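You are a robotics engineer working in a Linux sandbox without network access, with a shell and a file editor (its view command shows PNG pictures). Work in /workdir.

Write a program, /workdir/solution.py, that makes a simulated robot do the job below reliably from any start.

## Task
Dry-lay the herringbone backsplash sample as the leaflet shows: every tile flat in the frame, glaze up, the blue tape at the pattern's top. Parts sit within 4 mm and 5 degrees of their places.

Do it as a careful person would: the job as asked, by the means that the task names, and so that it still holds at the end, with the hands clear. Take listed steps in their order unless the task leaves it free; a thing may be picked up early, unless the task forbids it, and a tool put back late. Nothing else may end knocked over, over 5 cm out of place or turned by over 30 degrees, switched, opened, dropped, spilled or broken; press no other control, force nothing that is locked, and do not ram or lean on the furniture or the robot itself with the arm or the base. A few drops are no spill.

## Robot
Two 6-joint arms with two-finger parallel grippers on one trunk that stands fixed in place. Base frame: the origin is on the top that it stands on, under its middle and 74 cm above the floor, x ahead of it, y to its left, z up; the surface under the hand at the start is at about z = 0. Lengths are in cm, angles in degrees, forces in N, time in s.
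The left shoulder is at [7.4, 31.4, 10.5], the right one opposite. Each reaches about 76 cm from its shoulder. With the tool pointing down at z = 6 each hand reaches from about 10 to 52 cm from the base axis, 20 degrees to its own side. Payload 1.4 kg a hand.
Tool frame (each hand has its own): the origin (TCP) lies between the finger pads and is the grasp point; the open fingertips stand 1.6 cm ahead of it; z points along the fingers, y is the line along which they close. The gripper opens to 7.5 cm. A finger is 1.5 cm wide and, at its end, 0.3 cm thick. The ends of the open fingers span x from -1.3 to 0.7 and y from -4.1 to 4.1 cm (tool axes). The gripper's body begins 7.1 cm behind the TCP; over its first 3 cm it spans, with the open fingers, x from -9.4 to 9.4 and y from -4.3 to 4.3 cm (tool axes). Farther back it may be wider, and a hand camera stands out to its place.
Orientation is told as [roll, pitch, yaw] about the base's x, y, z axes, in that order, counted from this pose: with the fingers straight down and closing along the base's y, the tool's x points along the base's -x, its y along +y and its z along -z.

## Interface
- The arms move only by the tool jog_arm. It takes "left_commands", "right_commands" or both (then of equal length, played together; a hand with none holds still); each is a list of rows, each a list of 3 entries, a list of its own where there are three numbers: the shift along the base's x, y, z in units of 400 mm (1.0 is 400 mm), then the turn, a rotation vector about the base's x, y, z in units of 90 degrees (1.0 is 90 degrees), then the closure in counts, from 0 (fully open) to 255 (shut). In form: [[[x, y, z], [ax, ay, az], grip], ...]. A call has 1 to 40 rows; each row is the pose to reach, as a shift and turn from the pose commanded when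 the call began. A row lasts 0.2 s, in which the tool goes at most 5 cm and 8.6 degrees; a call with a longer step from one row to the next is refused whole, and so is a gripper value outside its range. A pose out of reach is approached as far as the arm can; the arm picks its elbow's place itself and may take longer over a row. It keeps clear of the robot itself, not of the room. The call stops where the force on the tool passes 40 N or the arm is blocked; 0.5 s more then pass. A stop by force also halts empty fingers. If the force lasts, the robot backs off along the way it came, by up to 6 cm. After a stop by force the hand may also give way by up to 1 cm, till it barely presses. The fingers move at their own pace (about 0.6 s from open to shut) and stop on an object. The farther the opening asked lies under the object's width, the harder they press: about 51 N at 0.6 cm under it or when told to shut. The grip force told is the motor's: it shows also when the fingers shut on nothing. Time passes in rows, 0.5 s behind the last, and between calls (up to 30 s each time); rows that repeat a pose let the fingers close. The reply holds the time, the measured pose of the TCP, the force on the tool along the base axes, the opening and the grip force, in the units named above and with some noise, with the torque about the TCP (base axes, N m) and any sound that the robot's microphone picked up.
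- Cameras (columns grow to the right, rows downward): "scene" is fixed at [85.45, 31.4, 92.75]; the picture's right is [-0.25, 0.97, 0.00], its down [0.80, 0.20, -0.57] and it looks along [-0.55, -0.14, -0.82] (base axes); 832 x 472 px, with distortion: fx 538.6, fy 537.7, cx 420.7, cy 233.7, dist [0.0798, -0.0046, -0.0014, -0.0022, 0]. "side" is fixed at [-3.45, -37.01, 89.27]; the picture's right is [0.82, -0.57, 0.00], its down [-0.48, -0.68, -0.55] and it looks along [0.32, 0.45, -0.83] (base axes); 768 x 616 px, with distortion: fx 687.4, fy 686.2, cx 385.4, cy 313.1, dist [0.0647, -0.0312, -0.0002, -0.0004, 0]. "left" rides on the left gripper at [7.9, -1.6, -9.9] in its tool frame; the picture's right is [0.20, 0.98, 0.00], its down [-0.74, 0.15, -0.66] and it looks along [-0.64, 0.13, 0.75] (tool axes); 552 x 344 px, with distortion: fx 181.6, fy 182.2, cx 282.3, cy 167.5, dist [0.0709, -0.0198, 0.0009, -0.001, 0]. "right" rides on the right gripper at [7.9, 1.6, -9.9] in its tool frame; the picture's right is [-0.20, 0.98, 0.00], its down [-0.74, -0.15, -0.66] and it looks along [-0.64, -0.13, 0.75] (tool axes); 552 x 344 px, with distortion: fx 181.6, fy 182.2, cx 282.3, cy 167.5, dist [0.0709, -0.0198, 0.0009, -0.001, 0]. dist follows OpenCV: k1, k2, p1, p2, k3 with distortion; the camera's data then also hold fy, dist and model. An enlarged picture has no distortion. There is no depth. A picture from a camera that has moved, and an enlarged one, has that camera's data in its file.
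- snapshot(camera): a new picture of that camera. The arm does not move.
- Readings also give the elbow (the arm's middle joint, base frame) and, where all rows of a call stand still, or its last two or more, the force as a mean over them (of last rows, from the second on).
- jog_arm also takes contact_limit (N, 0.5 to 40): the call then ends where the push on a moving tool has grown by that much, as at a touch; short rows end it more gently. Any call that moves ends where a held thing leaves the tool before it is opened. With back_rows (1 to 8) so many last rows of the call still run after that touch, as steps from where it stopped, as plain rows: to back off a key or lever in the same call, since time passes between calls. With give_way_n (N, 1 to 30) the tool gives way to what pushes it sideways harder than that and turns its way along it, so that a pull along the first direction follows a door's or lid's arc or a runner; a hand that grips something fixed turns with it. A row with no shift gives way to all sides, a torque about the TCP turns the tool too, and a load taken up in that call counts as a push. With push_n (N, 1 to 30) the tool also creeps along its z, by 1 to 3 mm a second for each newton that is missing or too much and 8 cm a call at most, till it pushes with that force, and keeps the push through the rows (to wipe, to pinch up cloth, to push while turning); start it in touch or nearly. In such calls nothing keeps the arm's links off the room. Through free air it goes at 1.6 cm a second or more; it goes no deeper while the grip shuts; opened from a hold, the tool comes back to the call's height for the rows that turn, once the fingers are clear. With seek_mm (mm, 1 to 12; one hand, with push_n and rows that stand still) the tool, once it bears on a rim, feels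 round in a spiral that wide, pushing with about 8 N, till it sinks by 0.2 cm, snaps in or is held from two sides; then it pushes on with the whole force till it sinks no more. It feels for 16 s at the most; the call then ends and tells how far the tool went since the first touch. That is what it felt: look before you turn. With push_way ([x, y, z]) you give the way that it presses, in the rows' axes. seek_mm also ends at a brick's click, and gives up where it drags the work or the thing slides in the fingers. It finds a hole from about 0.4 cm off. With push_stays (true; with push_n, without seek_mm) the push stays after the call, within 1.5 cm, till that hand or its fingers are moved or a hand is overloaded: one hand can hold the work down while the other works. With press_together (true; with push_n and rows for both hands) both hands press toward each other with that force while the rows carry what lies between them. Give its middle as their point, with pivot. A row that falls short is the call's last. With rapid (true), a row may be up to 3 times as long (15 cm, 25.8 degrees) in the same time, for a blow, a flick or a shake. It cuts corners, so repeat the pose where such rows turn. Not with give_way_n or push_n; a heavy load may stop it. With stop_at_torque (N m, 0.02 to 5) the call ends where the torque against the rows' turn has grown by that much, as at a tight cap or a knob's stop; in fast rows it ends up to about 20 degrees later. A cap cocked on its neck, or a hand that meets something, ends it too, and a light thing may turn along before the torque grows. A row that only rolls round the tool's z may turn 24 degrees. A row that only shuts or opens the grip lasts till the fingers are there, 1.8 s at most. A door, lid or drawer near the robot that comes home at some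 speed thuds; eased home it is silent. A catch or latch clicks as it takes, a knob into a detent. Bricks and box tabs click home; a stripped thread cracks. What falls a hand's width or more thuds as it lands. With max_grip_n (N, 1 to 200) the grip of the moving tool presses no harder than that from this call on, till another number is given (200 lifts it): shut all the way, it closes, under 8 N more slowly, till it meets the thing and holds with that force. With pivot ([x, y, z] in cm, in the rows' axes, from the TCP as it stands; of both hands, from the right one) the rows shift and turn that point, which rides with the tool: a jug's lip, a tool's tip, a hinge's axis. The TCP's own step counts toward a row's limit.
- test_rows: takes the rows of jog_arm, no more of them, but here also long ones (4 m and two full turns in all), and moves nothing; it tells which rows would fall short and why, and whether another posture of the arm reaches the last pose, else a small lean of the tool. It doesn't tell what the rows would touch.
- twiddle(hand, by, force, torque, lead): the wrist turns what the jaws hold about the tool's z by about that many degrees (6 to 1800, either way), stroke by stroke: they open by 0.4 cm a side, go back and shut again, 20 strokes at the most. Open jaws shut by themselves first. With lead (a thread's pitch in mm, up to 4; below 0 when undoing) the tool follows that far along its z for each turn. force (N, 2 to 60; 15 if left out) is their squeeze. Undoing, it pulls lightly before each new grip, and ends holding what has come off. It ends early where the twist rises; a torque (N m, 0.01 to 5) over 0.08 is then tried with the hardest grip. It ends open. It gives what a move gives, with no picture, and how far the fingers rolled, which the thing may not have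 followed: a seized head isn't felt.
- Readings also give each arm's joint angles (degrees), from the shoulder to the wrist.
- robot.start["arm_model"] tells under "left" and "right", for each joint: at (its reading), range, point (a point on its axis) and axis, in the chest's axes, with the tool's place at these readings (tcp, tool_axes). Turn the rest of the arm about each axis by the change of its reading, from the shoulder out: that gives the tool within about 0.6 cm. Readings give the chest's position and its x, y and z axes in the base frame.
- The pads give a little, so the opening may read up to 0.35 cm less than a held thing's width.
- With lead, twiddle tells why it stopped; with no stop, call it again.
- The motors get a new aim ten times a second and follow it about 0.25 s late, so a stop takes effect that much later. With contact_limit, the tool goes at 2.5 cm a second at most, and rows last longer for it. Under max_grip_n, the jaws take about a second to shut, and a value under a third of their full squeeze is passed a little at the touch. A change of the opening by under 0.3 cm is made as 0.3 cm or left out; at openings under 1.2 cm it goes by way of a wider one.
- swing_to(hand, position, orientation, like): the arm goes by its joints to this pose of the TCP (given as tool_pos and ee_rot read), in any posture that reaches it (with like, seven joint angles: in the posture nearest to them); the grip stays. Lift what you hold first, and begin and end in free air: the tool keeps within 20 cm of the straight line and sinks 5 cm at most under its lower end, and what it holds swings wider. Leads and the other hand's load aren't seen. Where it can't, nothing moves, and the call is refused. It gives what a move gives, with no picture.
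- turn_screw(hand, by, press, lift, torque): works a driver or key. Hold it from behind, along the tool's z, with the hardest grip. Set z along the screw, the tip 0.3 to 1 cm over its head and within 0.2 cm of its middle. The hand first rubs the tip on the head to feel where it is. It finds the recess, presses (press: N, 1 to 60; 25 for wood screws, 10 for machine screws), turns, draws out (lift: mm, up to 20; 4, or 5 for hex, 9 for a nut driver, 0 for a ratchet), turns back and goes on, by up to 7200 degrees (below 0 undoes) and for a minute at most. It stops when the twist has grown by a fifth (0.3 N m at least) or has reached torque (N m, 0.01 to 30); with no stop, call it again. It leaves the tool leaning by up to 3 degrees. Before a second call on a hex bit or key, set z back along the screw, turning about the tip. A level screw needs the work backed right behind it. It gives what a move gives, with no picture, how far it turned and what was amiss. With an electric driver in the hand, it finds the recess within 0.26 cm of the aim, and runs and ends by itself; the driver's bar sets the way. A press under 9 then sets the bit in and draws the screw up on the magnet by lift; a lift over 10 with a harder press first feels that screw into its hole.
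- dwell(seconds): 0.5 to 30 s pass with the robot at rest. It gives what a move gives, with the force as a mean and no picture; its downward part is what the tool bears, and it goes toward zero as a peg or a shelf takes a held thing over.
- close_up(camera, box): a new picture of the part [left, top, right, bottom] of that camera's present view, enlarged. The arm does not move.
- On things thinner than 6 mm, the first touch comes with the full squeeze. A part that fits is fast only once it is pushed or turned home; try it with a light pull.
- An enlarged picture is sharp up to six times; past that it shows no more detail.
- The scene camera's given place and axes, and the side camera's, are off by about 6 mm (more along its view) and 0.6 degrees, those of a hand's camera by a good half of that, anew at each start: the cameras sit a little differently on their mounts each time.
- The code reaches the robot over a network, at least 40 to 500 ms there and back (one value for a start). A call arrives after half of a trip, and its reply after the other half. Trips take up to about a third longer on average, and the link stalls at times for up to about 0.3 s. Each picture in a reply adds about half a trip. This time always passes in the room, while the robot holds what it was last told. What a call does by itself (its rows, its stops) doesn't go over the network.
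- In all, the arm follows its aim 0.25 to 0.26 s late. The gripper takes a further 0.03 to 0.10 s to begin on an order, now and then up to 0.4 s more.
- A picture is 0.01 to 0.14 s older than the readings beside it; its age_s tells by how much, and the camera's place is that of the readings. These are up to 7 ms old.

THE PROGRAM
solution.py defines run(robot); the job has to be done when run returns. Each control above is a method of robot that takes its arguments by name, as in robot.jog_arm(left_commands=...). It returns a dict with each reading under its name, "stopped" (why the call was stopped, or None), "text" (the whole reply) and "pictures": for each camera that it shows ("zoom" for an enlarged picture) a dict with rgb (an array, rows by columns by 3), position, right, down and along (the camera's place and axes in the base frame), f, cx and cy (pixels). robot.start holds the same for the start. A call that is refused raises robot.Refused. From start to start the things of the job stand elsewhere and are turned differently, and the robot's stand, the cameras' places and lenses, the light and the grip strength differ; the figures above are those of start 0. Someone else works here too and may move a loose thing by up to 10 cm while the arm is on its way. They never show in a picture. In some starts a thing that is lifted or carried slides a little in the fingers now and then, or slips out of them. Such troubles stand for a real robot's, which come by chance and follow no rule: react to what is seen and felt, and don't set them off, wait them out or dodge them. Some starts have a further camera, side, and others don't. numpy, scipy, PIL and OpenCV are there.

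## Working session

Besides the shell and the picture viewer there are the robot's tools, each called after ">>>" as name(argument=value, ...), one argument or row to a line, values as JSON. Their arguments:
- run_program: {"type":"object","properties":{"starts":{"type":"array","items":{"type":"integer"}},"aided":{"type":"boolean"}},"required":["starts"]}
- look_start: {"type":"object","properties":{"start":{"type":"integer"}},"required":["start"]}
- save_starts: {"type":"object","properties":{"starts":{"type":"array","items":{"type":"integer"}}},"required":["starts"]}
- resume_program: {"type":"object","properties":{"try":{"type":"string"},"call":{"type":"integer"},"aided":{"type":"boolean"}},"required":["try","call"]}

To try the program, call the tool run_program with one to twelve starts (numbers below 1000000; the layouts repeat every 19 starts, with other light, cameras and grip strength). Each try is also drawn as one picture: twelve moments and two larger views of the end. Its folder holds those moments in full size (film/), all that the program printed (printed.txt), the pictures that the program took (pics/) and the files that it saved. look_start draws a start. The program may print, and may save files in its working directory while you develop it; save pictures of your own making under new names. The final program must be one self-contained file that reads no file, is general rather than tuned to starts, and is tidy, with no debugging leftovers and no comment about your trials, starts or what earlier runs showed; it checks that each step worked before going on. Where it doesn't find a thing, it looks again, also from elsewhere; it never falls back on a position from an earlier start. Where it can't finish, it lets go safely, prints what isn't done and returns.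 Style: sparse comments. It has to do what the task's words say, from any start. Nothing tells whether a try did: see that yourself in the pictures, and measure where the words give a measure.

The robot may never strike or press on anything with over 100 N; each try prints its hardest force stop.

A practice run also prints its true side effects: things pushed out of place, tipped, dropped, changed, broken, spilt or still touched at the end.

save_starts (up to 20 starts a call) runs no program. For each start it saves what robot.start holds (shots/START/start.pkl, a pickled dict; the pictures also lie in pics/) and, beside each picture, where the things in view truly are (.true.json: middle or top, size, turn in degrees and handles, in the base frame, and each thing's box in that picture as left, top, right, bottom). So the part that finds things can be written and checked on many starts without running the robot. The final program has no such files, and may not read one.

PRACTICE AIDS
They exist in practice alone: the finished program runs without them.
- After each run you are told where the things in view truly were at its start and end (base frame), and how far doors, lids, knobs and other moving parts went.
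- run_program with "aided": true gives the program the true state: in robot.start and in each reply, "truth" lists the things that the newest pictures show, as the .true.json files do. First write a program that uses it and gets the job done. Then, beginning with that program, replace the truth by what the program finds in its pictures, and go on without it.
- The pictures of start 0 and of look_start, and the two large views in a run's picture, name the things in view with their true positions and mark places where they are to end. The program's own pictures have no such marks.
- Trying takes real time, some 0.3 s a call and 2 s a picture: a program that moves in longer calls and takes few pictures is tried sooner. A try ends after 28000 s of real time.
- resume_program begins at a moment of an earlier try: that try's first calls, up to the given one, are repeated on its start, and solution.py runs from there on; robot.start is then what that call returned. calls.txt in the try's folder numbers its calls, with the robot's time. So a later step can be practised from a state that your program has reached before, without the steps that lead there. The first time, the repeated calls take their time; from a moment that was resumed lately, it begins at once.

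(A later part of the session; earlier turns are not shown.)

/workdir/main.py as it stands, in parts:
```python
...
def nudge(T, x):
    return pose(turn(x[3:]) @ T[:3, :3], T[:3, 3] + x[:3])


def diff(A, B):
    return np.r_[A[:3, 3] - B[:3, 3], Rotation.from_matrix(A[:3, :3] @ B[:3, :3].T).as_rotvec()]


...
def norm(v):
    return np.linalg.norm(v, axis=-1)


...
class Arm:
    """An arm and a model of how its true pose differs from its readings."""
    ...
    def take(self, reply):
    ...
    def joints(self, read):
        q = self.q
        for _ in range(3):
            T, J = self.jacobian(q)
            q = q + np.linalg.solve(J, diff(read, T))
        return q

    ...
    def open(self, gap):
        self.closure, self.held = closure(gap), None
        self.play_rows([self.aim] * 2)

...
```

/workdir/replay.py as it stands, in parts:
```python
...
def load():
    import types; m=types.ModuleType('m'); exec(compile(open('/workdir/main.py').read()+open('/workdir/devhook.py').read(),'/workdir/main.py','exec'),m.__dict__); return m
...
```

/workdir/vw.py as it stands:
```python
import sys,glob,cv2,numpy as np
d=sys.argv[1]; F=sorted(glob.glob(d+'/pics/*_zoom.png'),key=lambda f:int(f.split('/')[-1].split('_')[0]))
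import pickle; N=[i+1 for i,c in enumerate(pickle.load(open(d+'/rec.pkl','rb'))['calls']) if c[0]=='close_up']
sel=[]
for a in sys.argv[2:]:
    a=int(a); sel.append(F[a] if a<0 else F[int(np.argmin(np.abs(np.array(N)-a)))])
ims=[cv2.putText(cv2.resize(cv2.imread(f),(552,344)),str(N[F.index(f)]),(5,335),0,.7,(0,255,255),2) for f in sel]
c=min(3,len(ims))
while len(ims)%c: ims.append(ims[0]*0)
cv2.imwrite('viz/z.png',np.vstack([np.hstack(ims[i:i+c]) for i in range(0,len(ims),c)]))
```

```bash
cd /workdir && head -32 runs/019_start9/log.txt | cut -c1-200; echo; grep -E 'PICK|stage|held|TROUBLE|grip' runs/019_start0/log.txt | awk '$1>400 && $1<470' | cut -c1-150; echo; awk '$1>=100 && $1<=140' runs/019_start7/log.txt | cut -c1-220
```

```text
6 fingers left [-0.5  -0.34 -0.2   0.   -0.   -0.  ] 0.95
31 fingers right [ 0.3   0.17 -0.75  0.   -0.    0.  ] 0.83
50 spots 10 [4, 8, 3, 4, 8, 7, 2, 2, 2, 3]
50 frame [ 61.06 -26.04] 340 459
50 frame [ 35.12 -25.87] 1295 2235
63 spots 13 [4, 4, 8, 3, 3, 3, 4, 8, 5, 7, 4, 3, 2]
63 survey 13 [0.71, 1.0, 1.0, 1.0, 1.0, 1.0, 1.0, 1.0, 1.0, 1.0, 1.0, 1.0, 1.0, 1.0] afloat 0.72
63 survey 13 [0.71, 1.0, 1.0, 1.0, 1.0, 1.0, 1.0, 1.0, 1.0, 1.0, 1.0, 1.0, 1.0, 1.0] afloat 0.26
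63 PICK teal top right corner right [ 37.78 -59.46   1.9 ] True
65 recognise [((1.07), 22, (1.9)), ((0.82), 23, (1.9))]
65 settle 1.0 True 0.08 [ 37.66 -59.57   1.9 ] [ 0. -0.] [-0.11 -0.11  0.    0.01  0.01  0.22]
67 settle 1.0 True 0.07 [ 37.7  -59.5    1.91] [ 0. -0.] [0.04 0.07 0.01 0.   0.01 0.06]
71 grip right 4.72 4.8 52.1 short -0.01
72 held 1.0 tip [ 0.15 -0.    0.4 ] rpy [ 0.11  0.15 -0.21]
75 held 1.0 tip [ 0.12 -0.    0.43] rpy [ 0.08 -0.06 -0.16]
75 locate 0.56 0.56 118 [ 0.05  0.18  0.09  0.1  -0.2   0.26]
75 steer [-0.09  0.32  2.24  0.34 -0.12  0.14] 0.34 slid 0.05 F -0.2
75 shift [-0.04  0.   -0.    0.    0.   -0.  ]
79 held 1.0 tip [ 0.12 -0.    0.43] rpy [ 0.09 -0.06 -0.16]
79 locate 0.58 0.58 126 [ 0.07  0.18  0.13  0.07 -0.26  0.44]
79 steer [ 0.03  0.06  1.45 -0.18 -0.05  0.11] 0.08 slid 0.0 F 0.3
81 held 1.0 tip [ 0.13 -0.    0.42] rpy [ 0.1   0.28 -0.18]
81 locate 0.58 0.58 120 [ 0.09  0.12  0.17  0.02 -0.35  0.3 ]
81 steer [ 0.09 -0.08  0.74 -0.26 -0.58 -0.02] 0.12 slid 0.02 F 10.1
85 held 1.0 tip [0.12 0.   0.43] rpy [ 0.06  0.08 -0.15]
85 locate 0.58 0.58 125 [ 0.05  0.18  0.13  0.05 -0.23  0.4 ]
85 steer [ 0.02 -0.01  1.34  0.21  0.31 -0.  ] 0.02 slid 0.02 F 1.6
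87 held 1.0 tip [ 0.13 -0.01  0.42] rpy [ 0.1   0.67 -0.18]
87 locate 0.59 0.59 120 [ 0.07  0.13  0.16  0.   -0.34  0.28]
87 steer [ 0.08 -0.04  0.73 -0.13 -0.63 -0.06] 0.09 slid 0.04 F 6.5
92 held 1.0 tip [ 0.12 -0.01  0.43] rpy [ 0.1   0.53 -0.16]
92 locate 0.58 0.58 124 [ 0.07  0.18  0.12  0.07 -0.26  0.38]

416 PICK white bottom left [39.99 39.05  1.93] True
424 grip left 4.74 4.8 50.8 short 0.11
425 held 1.0 tip [0.1  0.01 0.38] rpy [ 0.13 -0.4   0.2 ]
430 held 1.0 tip [-0.03  0.02  0.44] rpy [-0.21  0.34 -0.04]
432 held 1.0 tip [-0.03  0.02  0.44] rpy [-0.21  0.33 -0.04]
435 held 1.0 tip [-0.03  0.02  0.44] rpy [-0.22  0.33 -0.04]
437 held 1.0 tip [-0.03  0.02  0.44] rpy [-0.2   0.34 -0.04]
440 PICK teal lower left left [11.57 -2.22  1.88] True
447 grip left 4.74 4.8 50.7 short 0.03
448 held 1.0 tip [ 0.12 -0.02  0.58] rpy [  -0.05  -23.84 -179.77]
449 stage [14.03 -1.94  1.9 ] 140.0
451 held 1.0 tip [ 0.11 -0.02  0.58] rpy [  -0.07  -23.65 -179.81]
453 held 1.0 tip [ 0.11 -0.02  0.58] rpy [  -0.11  -23.74 -179.77]
453 staged 0.02 0.02
455 PICK teal lower left left [14.03 -1.94  1.9 ] True
465 grip left 4.77 4.8 50.8 short -0.01
466 held 1.0 tip [-0.02 -0.01  0.71] rpy [  0.03  -8.47 179.99]
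467 stage [14.03 -1.94  1.9 ] 140.0
469 held 1.0 tip [-0.02 -0.02  0.71] rpy [ -0.06  -8.46 179.97]

104 held 1.0 tip [-0.02 -0.    0.42] rpy [ 0.09  0.06 -0.02]
104 locate 1.0 1.0 114 [-0.07 -0.01 -0.04  0.04  0.17 -0.23]
104 steer [-0.03 -0.06  1.45 -0.14 -0.12 -0.13] 0.08 slid 0.01 F -1.3
106 held 1.0 tip [-0.01 -0.    0.42] rpy [ 0.1   0.02 -0.06]
106 locate 1.0 1.0 110 [-0.04  0.06 -0.03  0.06  0.16 -0.08]
106 steer [ 0.07  0.06  0.26 -0.07 -0.06 -0.13] 0.09 slid 0.01 F 0.8
106 release 1 0.26 [ 1.9 -1.9  0.8]
109 locate 1.0 1.0 198 [-0.03  0.06 -0.03  0.08  0.17 -0.05]
109 locate 1.0 1.0 199 [-0.04  0.06 -0.03  0.08  0.16 -0.05]
109 LAID teal top right corner 1 1.0 [-0.04  0.06] 0.09 [ 0.04  0.05  0.03 -0.02 -0.01]
109 PICK teal top left corner left [47.55 47.26  1.91] True
111 TROUBLE the arm didn't get there
112 KEYS [('left hand out of reach, approached as far as the arm can', "row 1 (row 1: the arm can't take that pose from this posture; short by 0.0 cm and 6.0 degrees)")]
113 PICK teal top left corner left [47.55 47.26  1.91] True
115 recognise [((0.99), 13, (2.12)), ((0.78), 11, (3.2))]
115 settle 0.98 False 0.35 [48.28 47.55  2.11] [-0.02 -0.01] [ 0.73  0.3   0.2   0.29 -1.03 -0.29]
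117 settle 0.77 True 0.3 [48.18 47.55  1.94] [-0. -0.] [-0.11 -0.   -0.16 -0.27  1.02  0.28]
119 KEYS [('left hand out of reach, approached as far as the arm can', 'row 5 (row 5: joint 4 at its end (1 is at the shoulder); short by 0.4 cm and 2.0 degrees)')]
120 KEYS [('left hand out of reach, approached as far as the arm can', 'row 4 (row 4: joint 4 at its end (1 is at the shoulder); short by 0.4 cm and 2.0 degrees)')]
121 KEYS [('left hand out of reach, approached as far as the arm can', 'row 3 (row 3: joint 4 at its end (1 is at the shoulder); short by 0.3 cm and 2.0 degrees)')]
123 grip left 3.48 3.57 51.8 short -0.35
124 held 1.0 tip [-0.63  0.03  0.86] rpy [  -0.15   -0.23 -179.82]
125 stage [38.52 51.26  1.9 ] 60.0
126 KEYS [('left hand out of reach, approached as far as the arm can', 'row 1 (row 1: joint 4 at its end (1 is at the shoulder); short by 3.0 cm and 2.0 degrees)')]
127 TROUBLE the arm didn't get there
128 stage [32.52 51.27  1.9 ] 100.0
130 held 1.0 tip [-0.34 -0.02  1.1 ] rpy [  -0.22    1.83 -179.91]
132 held 1.0 tip [-0.35 -0.02  1.11] rpy [  -0.24    1.9  -179.89]
132 staged -0.08 0.01
134 PICK teal top left corner left [32.52 51.27  1.9 ] True
137 recognise [((1.08), 13, (1.91)), ((0.52), 11, (2.6))]
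137 settle 1.0 True 0.12 [32.59 51.35  1.91] [ 0. -0.] [ 0.06  0.08  0.01  0.    0.01 -0.05]
139 settle 1.0 True 0.09 [32.59 51.3   1.92] [ 0. -0.] [ 0.   -0.04  0.01  0.01  0.01 -0.01]
```

```bash
cd /workdir && cat > cl.py <<'E'
import pickle,sys,numpy as np
np.set_printoptions(precision=2,suppress=True,linewidth=220)
r=pickle.load(open(sys.argv[1]+'/rec.pkl','rb'))
for i in range(int(sys.argv[2])-1,int(sys.argv[3])):
    n,k,x=r['calls'][i]
    if n=='jog_arm':
        s='left' if 'left_commands' in k else 'right'; rows=k[s+'_commands']
        print(i+1,s[0],len(rows),np.array(rows[-1][0])*40,np.array(rows[-1][1])*90,x[s+'_tool_pos'],x[s+'_ee_rot'],'F',x[s+'_wrist_force'],x[s+'_joint angles'],x[s+'_finger_gap'],x['time'],x['stopped'] or '')
    else: print(i+1,n)
E
python cl.py runs/019_start7 108 119; python - <<'E'
import pickle
r=pickle.load(open('/workdir/runs/019_start7/rec.pkl','rb'))
print(r['start']['arm_model']['left']['range']); print(r['calls'][110][2]['text']); print([t for t in r['calls'][114][2]['truth'] if 'tri' in t['name']])
print(r['dump'][0]['arms'][0][0].round(3), r['dump'][0]['frame'][:3,3])
E
```

```text
108 l 5 [-1.05  1.14  3.  ] [-0.07 -0.05 -0.04] [41.36, 6.39, 8.22] [-1.0, -5.1, -44.1] F [-0.6, 0.4, -1.4] [34.0, 42.1, 0.0, 56.1, 77.0, 88.1, -10.1] 5.33 218.1 
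109 close_up
110 l 20 [ 9.79 41.17  0.6 ] [-1.11 -8.79 60.31] [51.2, 47.58, 8.83] [-0.2, -13.9, 16.1] F [-8.6, -3.9, -2.5] [-21.3, 51.1, 0.0, 38.6, 76.5, 88.6, -5.0] 5.33 223.8 
111 l 4 [1.38 0.58 0.12] [ 0.59 -1.37 -0.11] [54.98, 49.04, 9.38] [0.5, -21.3, 15.9] F [-8.0, -3.7, -3.8] [-21.3, 57.4, 0.0, 26.3, 75.1, 88.6, -5.0] 5.33 225.5 
112 l 2 [0. 0. 0.] [0. 0. 0.] [55.11, 49.0, 9.05] [0.4, -21.2, 15.9] F [3.8, 2.8, 1.2] [-21.2, 57.7, 0.0, 26.5, 74.7, 88.4, -5.0] 5.74 228.3 
113 l 2 [-0.02 -0.01  0.49] [-0.  0. -0.] [52.16, 48.06, 9.17] [0.3, -20.1, 16.0] F [9.7, 3.1, 2.0] [-21.4, 44.6, 0.0, 50.2, 65.2, 88.4, -5.1] 5.74 229.6 
114 l 8 [ 0.32  0.04 -0.14] [-1.52  4.81 -0.15] [53.42, 48.41, 9.07] [0.2, -17.8, 15.9] F [-0.4, -0.9, -3.3] [-21.2, 55.6, 0.0, 29.9, 76.7, 88.6, -5.1] 5.14 232.2 
115 close_up
116 l 7 [-3.13 -0.9  -3.85] [-4.15 11.02 -0.41] [53.43, 48.72, 5.49] [0.2, -14.2, 15.5] F [0.6, 1.0, -2.6] [-21.5, 60.3, 0.0, 29.0, 76.5, 88.7, -5.8] 5.14 235.2 
117 close_up
118 l 6 [-3.28 -1.08 -1.24] [-3.49  8.63  0.49] [49.08, 47.2, 3.81] [-0.6, -3.8, 16.3] F [-11.1, -4.1, -4.3] [-21.6, 57.2, 0.0, 39.1, 80.0, 89.1, -5.3] 5.14 237.8 
119 l 6 [1.5  0.61 0.62] [ 0.15 -1.62 -0.22] [50.95, 47.72, 4.77] [-0.1, -8.3, 16.5] F [-11.5, -4.4, -6.2] [-21.3, 58.0, 0.0, 34.9, 78.7, 89.2, -4.8] 5.14 239.8 
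[[-148.0, 173.0], [-88.0, 118.0], [0.0, 0.0], [2.0, 175.0], [-88.0, 88.0], [2.0, 178.0], [-118.0, 118.0]]
time: 225.5
left_tool_pos: [54.98, 49.04, 9.38]
left_ee_rot: [0.5, -21.3, 15.9]
left_wrist_force: [-8.0, -3.7, -3.8]
left_mean force: [-6.72, -3.27, -3.16]
left_moment: [0.32, -0.8, -0.02]
left_finger_gap: 5.33
left_grasp_force: 0.1
left_joint angles: [-21.3, 57.4, 0.0, 26.3, 75.1, 88.6, -5.0]
left_elbow: [28.59, 38.8, 24.69]
right_tool_pos: [24.13, -38.64, 17.42]
right_ee_rot: [-0.8, -4.4, -25.9]
right_wrist_force: [0.1, 0.0, 0.1]
right_mean force: [0.63, -0.02, 0.02]
right_moment: [-0.03, 0.01, 0.02]
right_finger_gap: 5.85
right_grasp_force: 0.1
right_joint angles: [-24.9, -8.8, 0.0, 100.9, 83.6, 90.9, 1.0]
right_elbow: [4.09, -29.1, 36.62]
left joints allow a turn about the tool's z of: [110.0, -120.0]
chest position: [-0.02, -0.0, 10.49]
chest axes: [[1.0, 0.0, 0.0], [0.0, 1.0, 0.0], [0.0, 0.0, 1.0]]
[{'name': 'white triangle tile', 'centre': [19.0, 55.0, 1.4], 'size': [4.7, 4.7, 1.0], 'yaw': -19.0, 'tilt': 0, 'foot_top_z': [0.9, 1.9]}, {'name': 'teal triangle tile', 'centre': [49.6, 46.4, 1.4], 'size': [7.1, 3.6, 1.0], 'yaw': -165.0, 'tilt': 0, 'foot_top_z': [0.9, 1.9]}, {'name': 'teal triangle tile', 'centre': [20.9, -24.8, 1.4], 'size': [7.1, 3.6, 1.0], 'yaw': -79.0, 'tilt': 0, 'foot_top_z': [0.9, 1.9]}, {'name': 'teal triangle tile', 'centre': [37.2, 58.2, 1.4], 'size': [4.7, 4.7, 1.0], 'yaw': -153.0, 'tilt': 0, 'foot_top_z': [0.9, 1.9]}]
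[ 0.005  0.002  0.01   0.064  0.03  -0.007  0.008  0.003  0.009  0.023
  0.    -0.    -0.034 -0.1   -0.139 -0.002 -0.01  -0.001  0.168  0.256
  0.01  -0.002 -0.003 -0.004] [32.48711953 14.76984113  3.17456909]
```

```bash
cd /workdir && ls runs/019_start7/pics | head -5; python - <<'E'
import cv2,glob,numpy as np
a=cv2.imread(sorted(glob.glob('/workdir/runs/019_start7/pics/000_scene.png'))[0])
F=sorted(glob.glob('/workdir/runs/019_start7/film/*')); print(F)
E
python vw.py runs/019_start7 115 117 124
```

```text
000_left.json
000_left.png
000_right.json
000_right.png
000_scene.json
['/workdir/runs/019_start7/film/00_0s.png', '/workdir/runs/019_start7/film/01_24s.png', '/workdir/runs/019_start7/film/02_62s.png', '/workdir/runs/019_start7/film/03_90s.png', '/workdir/runs/019_start7/film/04_121s.png', '/workdir/runs/019_start7/film/05_157s.png', '/workdir/runs/019_start7/film/06_208s.png', '/workdir/runs/019_start7/film/07_264s.png', '/workdir/runs/019_start7/film/08_333s.png', '/workdir/runs/019_start7/film/09_418s.png', '/workdir/runs/019_start7/film/10_550s.png', '/workdir/runs/019_start7/film/11_646s.png']
```

View /workdir/runs/019_start7/film.png

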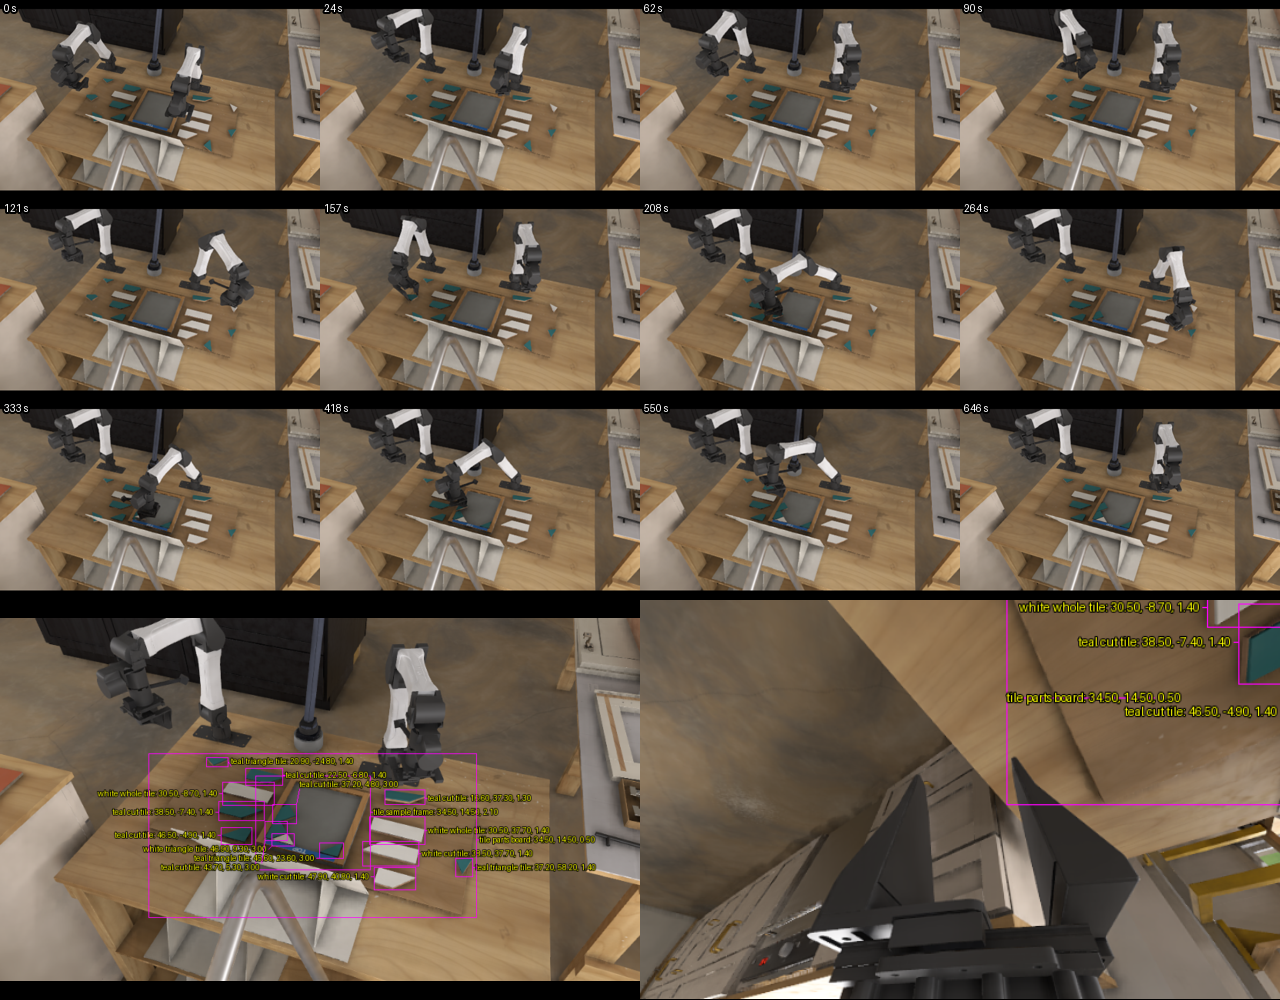

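```bash
cd /workdir && python - <<'E'
import pickle,glob,numpy as np
np.set_printoptions(precision=1,suppress=True,linewidth=220)
for d in sorted(glob.glob('runs/019*')):
    r=pickle.load(open(d+'/rec.pkl','rb'))
    for s in ('left','right'):
        A=np.array([[i+1,*c[2][s+'_joint angles'],*c[2][s+'_wrist_force'],*c[2][s+'_tool_pos']] for i,c in enumerate(r['calls']) if c[0]=='jog_arm' and s+'_commands' in c[1]])
        f=np.linalg.norm(A[:,8:10],axis=1)
        print(d[5:],s,'q3max',A[:,5].max(),'q2min',A[:,4].min(),'Fxy pct',np.percentile(f,[50,90,100]),'big at',[(int(a[0]),*a[11:14].round().astype(int).tolist(),int(a[4]),int(a[5])) for a in A[f>7][:5]])
E
python cl.py runs/019_start7 120 130
```

```text
019_start0 left q3max 85.3 q2min 15.9 Fxy pct [ 1.2  3.9 10.1] big at [(102, 38, 11, 6, 80, 66), (110, 45, 52, 9, 52, 74), (115, 47, 54, 4, 38, 77), (116, 47, 54, 4, 39, 76), (131, 46, 56, 9, 31, 82)]
019_start0 right q3max 84.6 q2min 43.8 Fxy pct [1.6 4.3 9. ] big at [(199, 46, -15, 10, 56, 78)]
019_start13 left q3max 86.2 q2min 18.5 Fxy pct [ 2.7  6.5 10.4] big at [(494, 51, 8, 6, 35, 74), (497, 48, 9, 3, 64, 58), (525, 43, 13, 8, 54, 82), (577, 48, 9, 4, 61, 60), (584, 48, 9, 10, 32, 84)]
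019_start13 right q3max 85.5 q2min 18.2 Fxy pct [ 1.4  4.5 10.2] big at [(105, 37, 7, 9, 35, 80), (135, 48, -31, 10, 48, 85), (161, 51, -56, 5, 37, 80), (164, 51, -56, 4, 39, 78), (166, 51, -56, 3, 42, 75)]
019_start2 left q3max 86.3 q2min 27.2 Fxy pct [ 1.5  4.2 10.3] big at [(298, 41, -1, 9, 39, 80), (305, 42, -2, 4, 31, 84), (443, 25, -8, 4, 55, 76), (446, 25, -8, 3, 57, 74), (488, 50, 47, 9, 47, 73)]
019_start2 right q3max 85.5 q2min 54.6 Fxy pct [1.7 3.7 6.7] big at []
019_start3 left q3max 86.2 q2min 18.9 Fxy pct [ 1.5  4.5 10.6] big at [(107, 51, 49, 9, 36, 78), (351, 38, -9, 5, 29, 79), (355, 38, -9, 4, 32, 76), (390, 46, 34, 5, 81, 65), (509, 21, -10, 9, 42, 86)]
019_start3 right q3max 85.1 q2min 32.6 Fxy pct [1.3 4.6 7.9] big at [(300, 47, -10, 10, 52, 76), (313, 28, 13, 5, 39, 76)]
019_start7 left q3max 86.4 q2min 26.3 Fxy pct [ 2.4  5.5 12.3] big at [(102, 42, 5, 6, 52, 75), (110, 51, 48, 9, 38, 76), (111, 55, 49, 9, 26, 75), (113, 52, 48, 9, 50, 65), (118, 49, 47, 4, 39, 80)]
019_start7 right q3max 85.7 q2min 32.1 Fxy pct [2.  4.7 7.4] big at [(183, 53, -14, 9, 32, 78)]
019_start9 left q3max 86.0 q2min 54.9 Fxy pct [1.3 2.5 2.8] big at []
019_start9 right q3max 85.9 q2min 42.1 Fxy pct [2.7 5.9 9.1] big at [(64, 38, -62, 9, 42, 83), (227, 47, -35, 10, 50, 83), (269, 48, -37, 7, 54, 78), (278, 48, -34, 10, 48, 84), (315, 47, -35, 10, 52, 82)]
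120 l 5 [-1.12 -0.12 -0.73] [-2.28  4.23 -0.6 ] [49.46, 47.18, 4.26] [-0.2, -4.9, 16.3] F [-9.5, -3.0, -5.1] [-21.3, 56.9, 0.0, 38.4, 79.8, 89.3, -5.1] 5.14 241.4 
121 l 5 [ 0.96  0.64 -0.01] [-0.81 -0.3  -0.27] [50.82, 47.66, 4.72] [0.2, -8.0, 16.6] F [5.5, 2.3, -2.3] [-21.2, 58.0, 0.0, 35.1, 78.9, 89.5, -4.6] 5.14 242.9 
122 l 8 [-0.85 -0.16 -1.65] [-2.56  3.71 -0.97] [49.56, 47.41, 2.91] [-0.9, -3.9, 15.9] F [4.0, 1.8, -0.6] [-21.7, 59.1, 0.0, 37.6, 79.5, 88.7, -5.8] 5.14 245.4 
123 l 2 [0. 0. 0.] [0. 0. 0.] [49.42, 47.37, 2.91] [-0.9, -3.6, 15.9] F [2.2, -0.1, 0.3] [-21.7, 58.9, 0.0, 38.0, 79.6, 88.7, -5.8] 3.48 247.4 
124 close_up
125 l 4 [-0.01 -0.02  2.55] [ 0.77 -1.87 -0.01] [49.23, 47.34, 5.42] [-0.8, -5.8, 15.9] F [2.5, 0.5, -1.7] [-21.8, 55.3, 0.0, 38.9, 80.2, 88.7, -5.8] 3.48 249.7 
126 l 20 [-8.8   5.4   3.01] [  8.07   1.53 -80.84] [49.22, 47.34, 5.41] [-0.8, -5.7, 15.9] F [2.3, 0.6, -3.7] [-21.8, 55.3, 0.0, 38.9, 80.2, 88.7, -5.8] 3.48 251.0 
127 l 19 [-9.45  5.41 -0.66] [  8.87   1.84 -89.85] [36.6, 51.54, 5.52] [4.5, 7.1, -73.7] F [0.2, 0.2, 1.0] [-25.7, 16.7, 0.0, 103.1, 54.5, 96.2, -100.0] 3.48 255.7 
128 l 4 [-0.03 -0.03  2.9 ] [-0. -0. -0.] [36.54, 51.46, 8.1] [4.4, 7.1, -73.7] F [0.0, -0.1, -1.6] [-25.7, 15.4, 0.0, 98.9, 60.2, 96.2, -100.0] 3.48 257.4 
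129 l 16 [-2.99  0.69 -3.92] [-8.69 -5.88 39.02] [33.54, 52.23, 4.42] [4.4, -2.6, -34.8] F [1.3, 0.1, 0.9] [-32.7, 18.8, 0.0, 100.9, 55.2, 89.3, -67.3] 3.48 261.6 
130 close_up
```

View /workdir/viz/z.png

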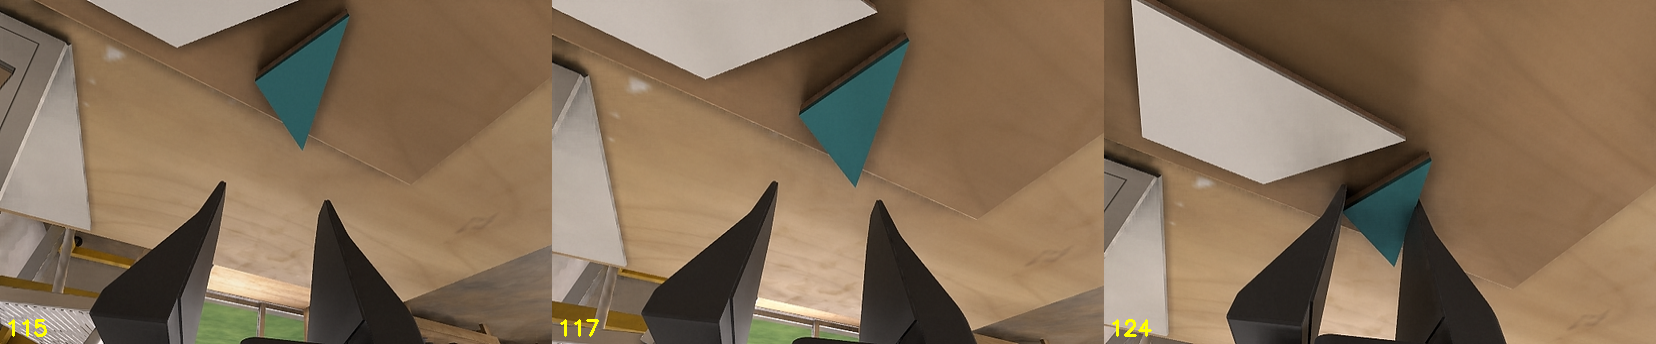

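```bash
cd /workdir && cat > t_cmd.py <<'E'
import pickle,sys,numpy as np,main as M
from scipy.spatial.transform import Rotation as Ro
np.set_printoptions(precision=1,suppress=True,linewidth=220)
def series(d,s):
    r=pickle.load(open(d+'/rec.pkl','rb'))
    class R: start=r['start']
    arm=M.Arm(R,s); C=arm.read; out=[]
    for i,(n,k,x) in enumerate(r['calls']):
        if n!='jog_arm' or s+'_commands' not in k: continue
        row=k[s+'_commands'][-1]; C=M.nudge(C,np.r_[np.array(row[0])*40,np.array(row[1])*np.pi/2]); arm.take(x)
        odd=[v for kk,v in x.items() if 'out of reach' in kk]
        try: qc=np.degrees(arm.joints(C))
        except Exception: qc=np.zeros(6)
        out.append((i+1,M.diff(C,arm.read)*[1,1,1,57,57,57],qc-np.degrees(arm.q),np.degrees(arm.q),odd or x['stopped']))
        if odd or x['stopped']: C=arm.read
    return out
if __name__=='__main__':
    for o in series(sys.argv[1],sys.argv[2]):
        if int(sys.argv[3])<=o[0]<=int(sys.argv[4]): print(*o[:4],str(o[4])[:60] if o[4] else '')
E
python t_cmd.py runs/019_start7 left 84 122
```

```text
85 [-0.  -0.   0.1 -0.  -0.3 -0.2] [ 0.2 -0.3  0.1 -0.   0.2 -0.1] [47.  19.1 86.5 70.1 88.  -7.4] 
87 [ 0.1  0.  -0.1 -0.2 -0.4 -0.1] [-0.1 -0.3  0.5 -0.7  0.2 -0.1] [ 46.6  14.  101.3  60.7  88.   -7.8] 
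89 [-0.  -0.  -0.1  0.1  0.2 -0.1] [ 0.1  0.2 -0.1  0.1 -0.1 -0. ] [ 46.4  13.8 103.3  58.2  88.2  -7.9] 
90 [ 0.  -0.  -0.  -0.3  0.1 -0.1] [-0.1  0.   0.  -0.1 -0.3 -0.2] [ 46.6  14.  103.3  58.4  88.4  -7.7] 
91 [ 0.  -0.  -0.1 -0.4  0.2 -0.1] [-0.2  0.   0.2 -0.4 -0.5 -0.2] [ 46.6  14.5 104.8  56.3  88.4  -7.8] 
92 [ 0.   0.  -0.  -0.1 -0.1 -0.1] [-0.  -0.1  0.1 -0.1  0.  -0.2] [ 46.4  14.6 105.   56.   87.9  -7.8] 
94 [-0.  -0.   0.1 -0.1 -0.  -0.1] [-0.  -0.2 -0.1  0.2 -0.1 -0.1] [ 46.5  13.6 100.8  61.4  87.9  -7.9] 
95 [ 0.   0.   0.  -0.3 -0.1  0.1] [-0.1 -0.4  0.6 -0.5 -0.1  0. ] [34.6 47.  50.  78.5 88.1 -9.9] 
97 [-0.  -0.1  0.2 -0.2 -0.2 -0.2] [ 0.1 -0.2 -0.  -0.  -0.1 -0.1] [34.6 46.7 52.5 76.1 88.1 -9.7] 
98 [-0.1 -0.1  0.1 -0.1 -0.1 -0.1] [ 0.1 -0.1 -0.1  0.  -0.   0. ] [34.6 46.4 52.6 76.  88.  -9.9] 
100 [-0.1 -0.1  0.2 -0.1 -0.2 -0.1] [ 0.2 -0.2 -0.   0.   0.1  0.1] [34.4 46.5 52.6 76.  87.9 -9.8] 
101 [-0.  -0.1  0.  -0.3  0.  -0.3] [ 0.  -0.2  0.3 -0.2 -0.3 -0.3] [34.6 46.5 52.3 76.3 88.4 -9.3] 
102 [-0.1 -0.   0.1 -0.   0.1 -0.1] [ 0.1 -0.  -0.1  0.2 -0.1 -0. ] [34.5 46.3 52.8 75.8 88.  -9.7] 
103 [ 0.   0.   0.  -0.1  0.  -0.1] [-0.  -0.   0.  -0.  -0.1 -0.1] [34.6 46.3 52.7 76.1 88.  -9.6] 
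105 [-0.  -0.1  0.1  0.   0.1 -0.1] [ 0.1  0.1 -0.4  0.3 -0.   0. ] [34.4 46.1 55.8 73.1 88.  -9.7] 
107 [-0.1 -0.1  0.   0.   0.1 -0.1] [ 0.1  0.1 -0.1  0.1 -0.   0. ] [34.4 46.2 55.6 73.3 88.  -9.7] 
108 [-0.1 -0.1  0.1 -0.2 -0.  -0.2] [ 0.1 -0.2 -0.   0.1 -0.2 -0.1] [ 34.   42.1  56.1  77.   88.1 -10. ] 
110 [-0.1 -0.1  0.1  0.   0.3 -0.2] [ 0.1 -0.1 -0.2  0.5  0.1 -0.1] [-21.3  51.1  38.6  76.5  88.5  -5. ] 
111 [-2.5 -1.  -0.3 -2.   5.8 -0.3] [ 0.1 -0.7  1.2  5.7  0.1 -0.3] [-21.3  57.2  26.6  74.9  88.5  -5. ] 
112 [-2.7 -0.9  0.  -1.9  5.7 -0.2] [-0.  -1.   1.   6.1  0.2 -0.3] [-21.2  57.6  26.7  74.5  88.5  -5. ] ["row 1 (row 1: the arm can't take that pose from this postu
113 [ 2.9  0.9  0.4  0.4 -1.  -0.1] [  0.2  14.6 -27.7  12.    0.    0.2] [-21.4  44.6  50.2  65.2  88.4  -5.1] 
114 [ 2.   0.6  0.3 -0.4  1.6 -0.1] [  0.2  32.6 -64.9  33.9   0.2   0.1] [-21.2  55.4  30.3  76.5  88.6  -5.1] 
116 [-1.1 -0.6  0.1 -3.5  9.1 -0.1] [   0.1  120.5 -244.3  133.6    0.     0.1] [-21.5  60.3  29.   76.5  88.7  -5.8] 
118 [-0.1 -0.1  0.5 -3.5  7.9 -0.2] [ 0.   5.4 -8.  11.4 -0.4 -0.2] [-21.6  57.2  39.2  80.   89.   -5.3] 
119 [-0.5 -0.1  0.2 -5.1 10.5 -0.8] [ -0.4  43.1 -83.7  52.3  -1.   -1.1] [-21.4  58.2  34.7  78.9  89.2  -4.8] ['row 5 (row 5: joint 4 at its end (1 is at the shoulder); s
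120 [ 0.4  0.4 -0.2 -1.2  1.  -0.4] [ -0.5   6.9 -12.6   7.1  -0.8  -0.8] [-21.3  56.8  38.6  79.7  89.4  -5. ] ['row 4 (row 4: joint 4 at its end (1 is at the shoulder); s
121 [-0.4  0.2 -0.5 -2.1  2.5 -0.6] [ -0.6   7.2 -12.8   8.7  -1.1  -1.2] [-21.2  57.9  35.3  78.8  89.5  -4.6] ['row 3 (row 3: joint 4 at its end (1 is at the shoulder); s
122 [ 0.4  0.1  0.2 -0.4  0.1 -0.1] [-0.   3.2 -6.5  3.5 -0.3 -0.1] [-21.7  59.1  37.5  79.6  88.7  -5.8] 
```

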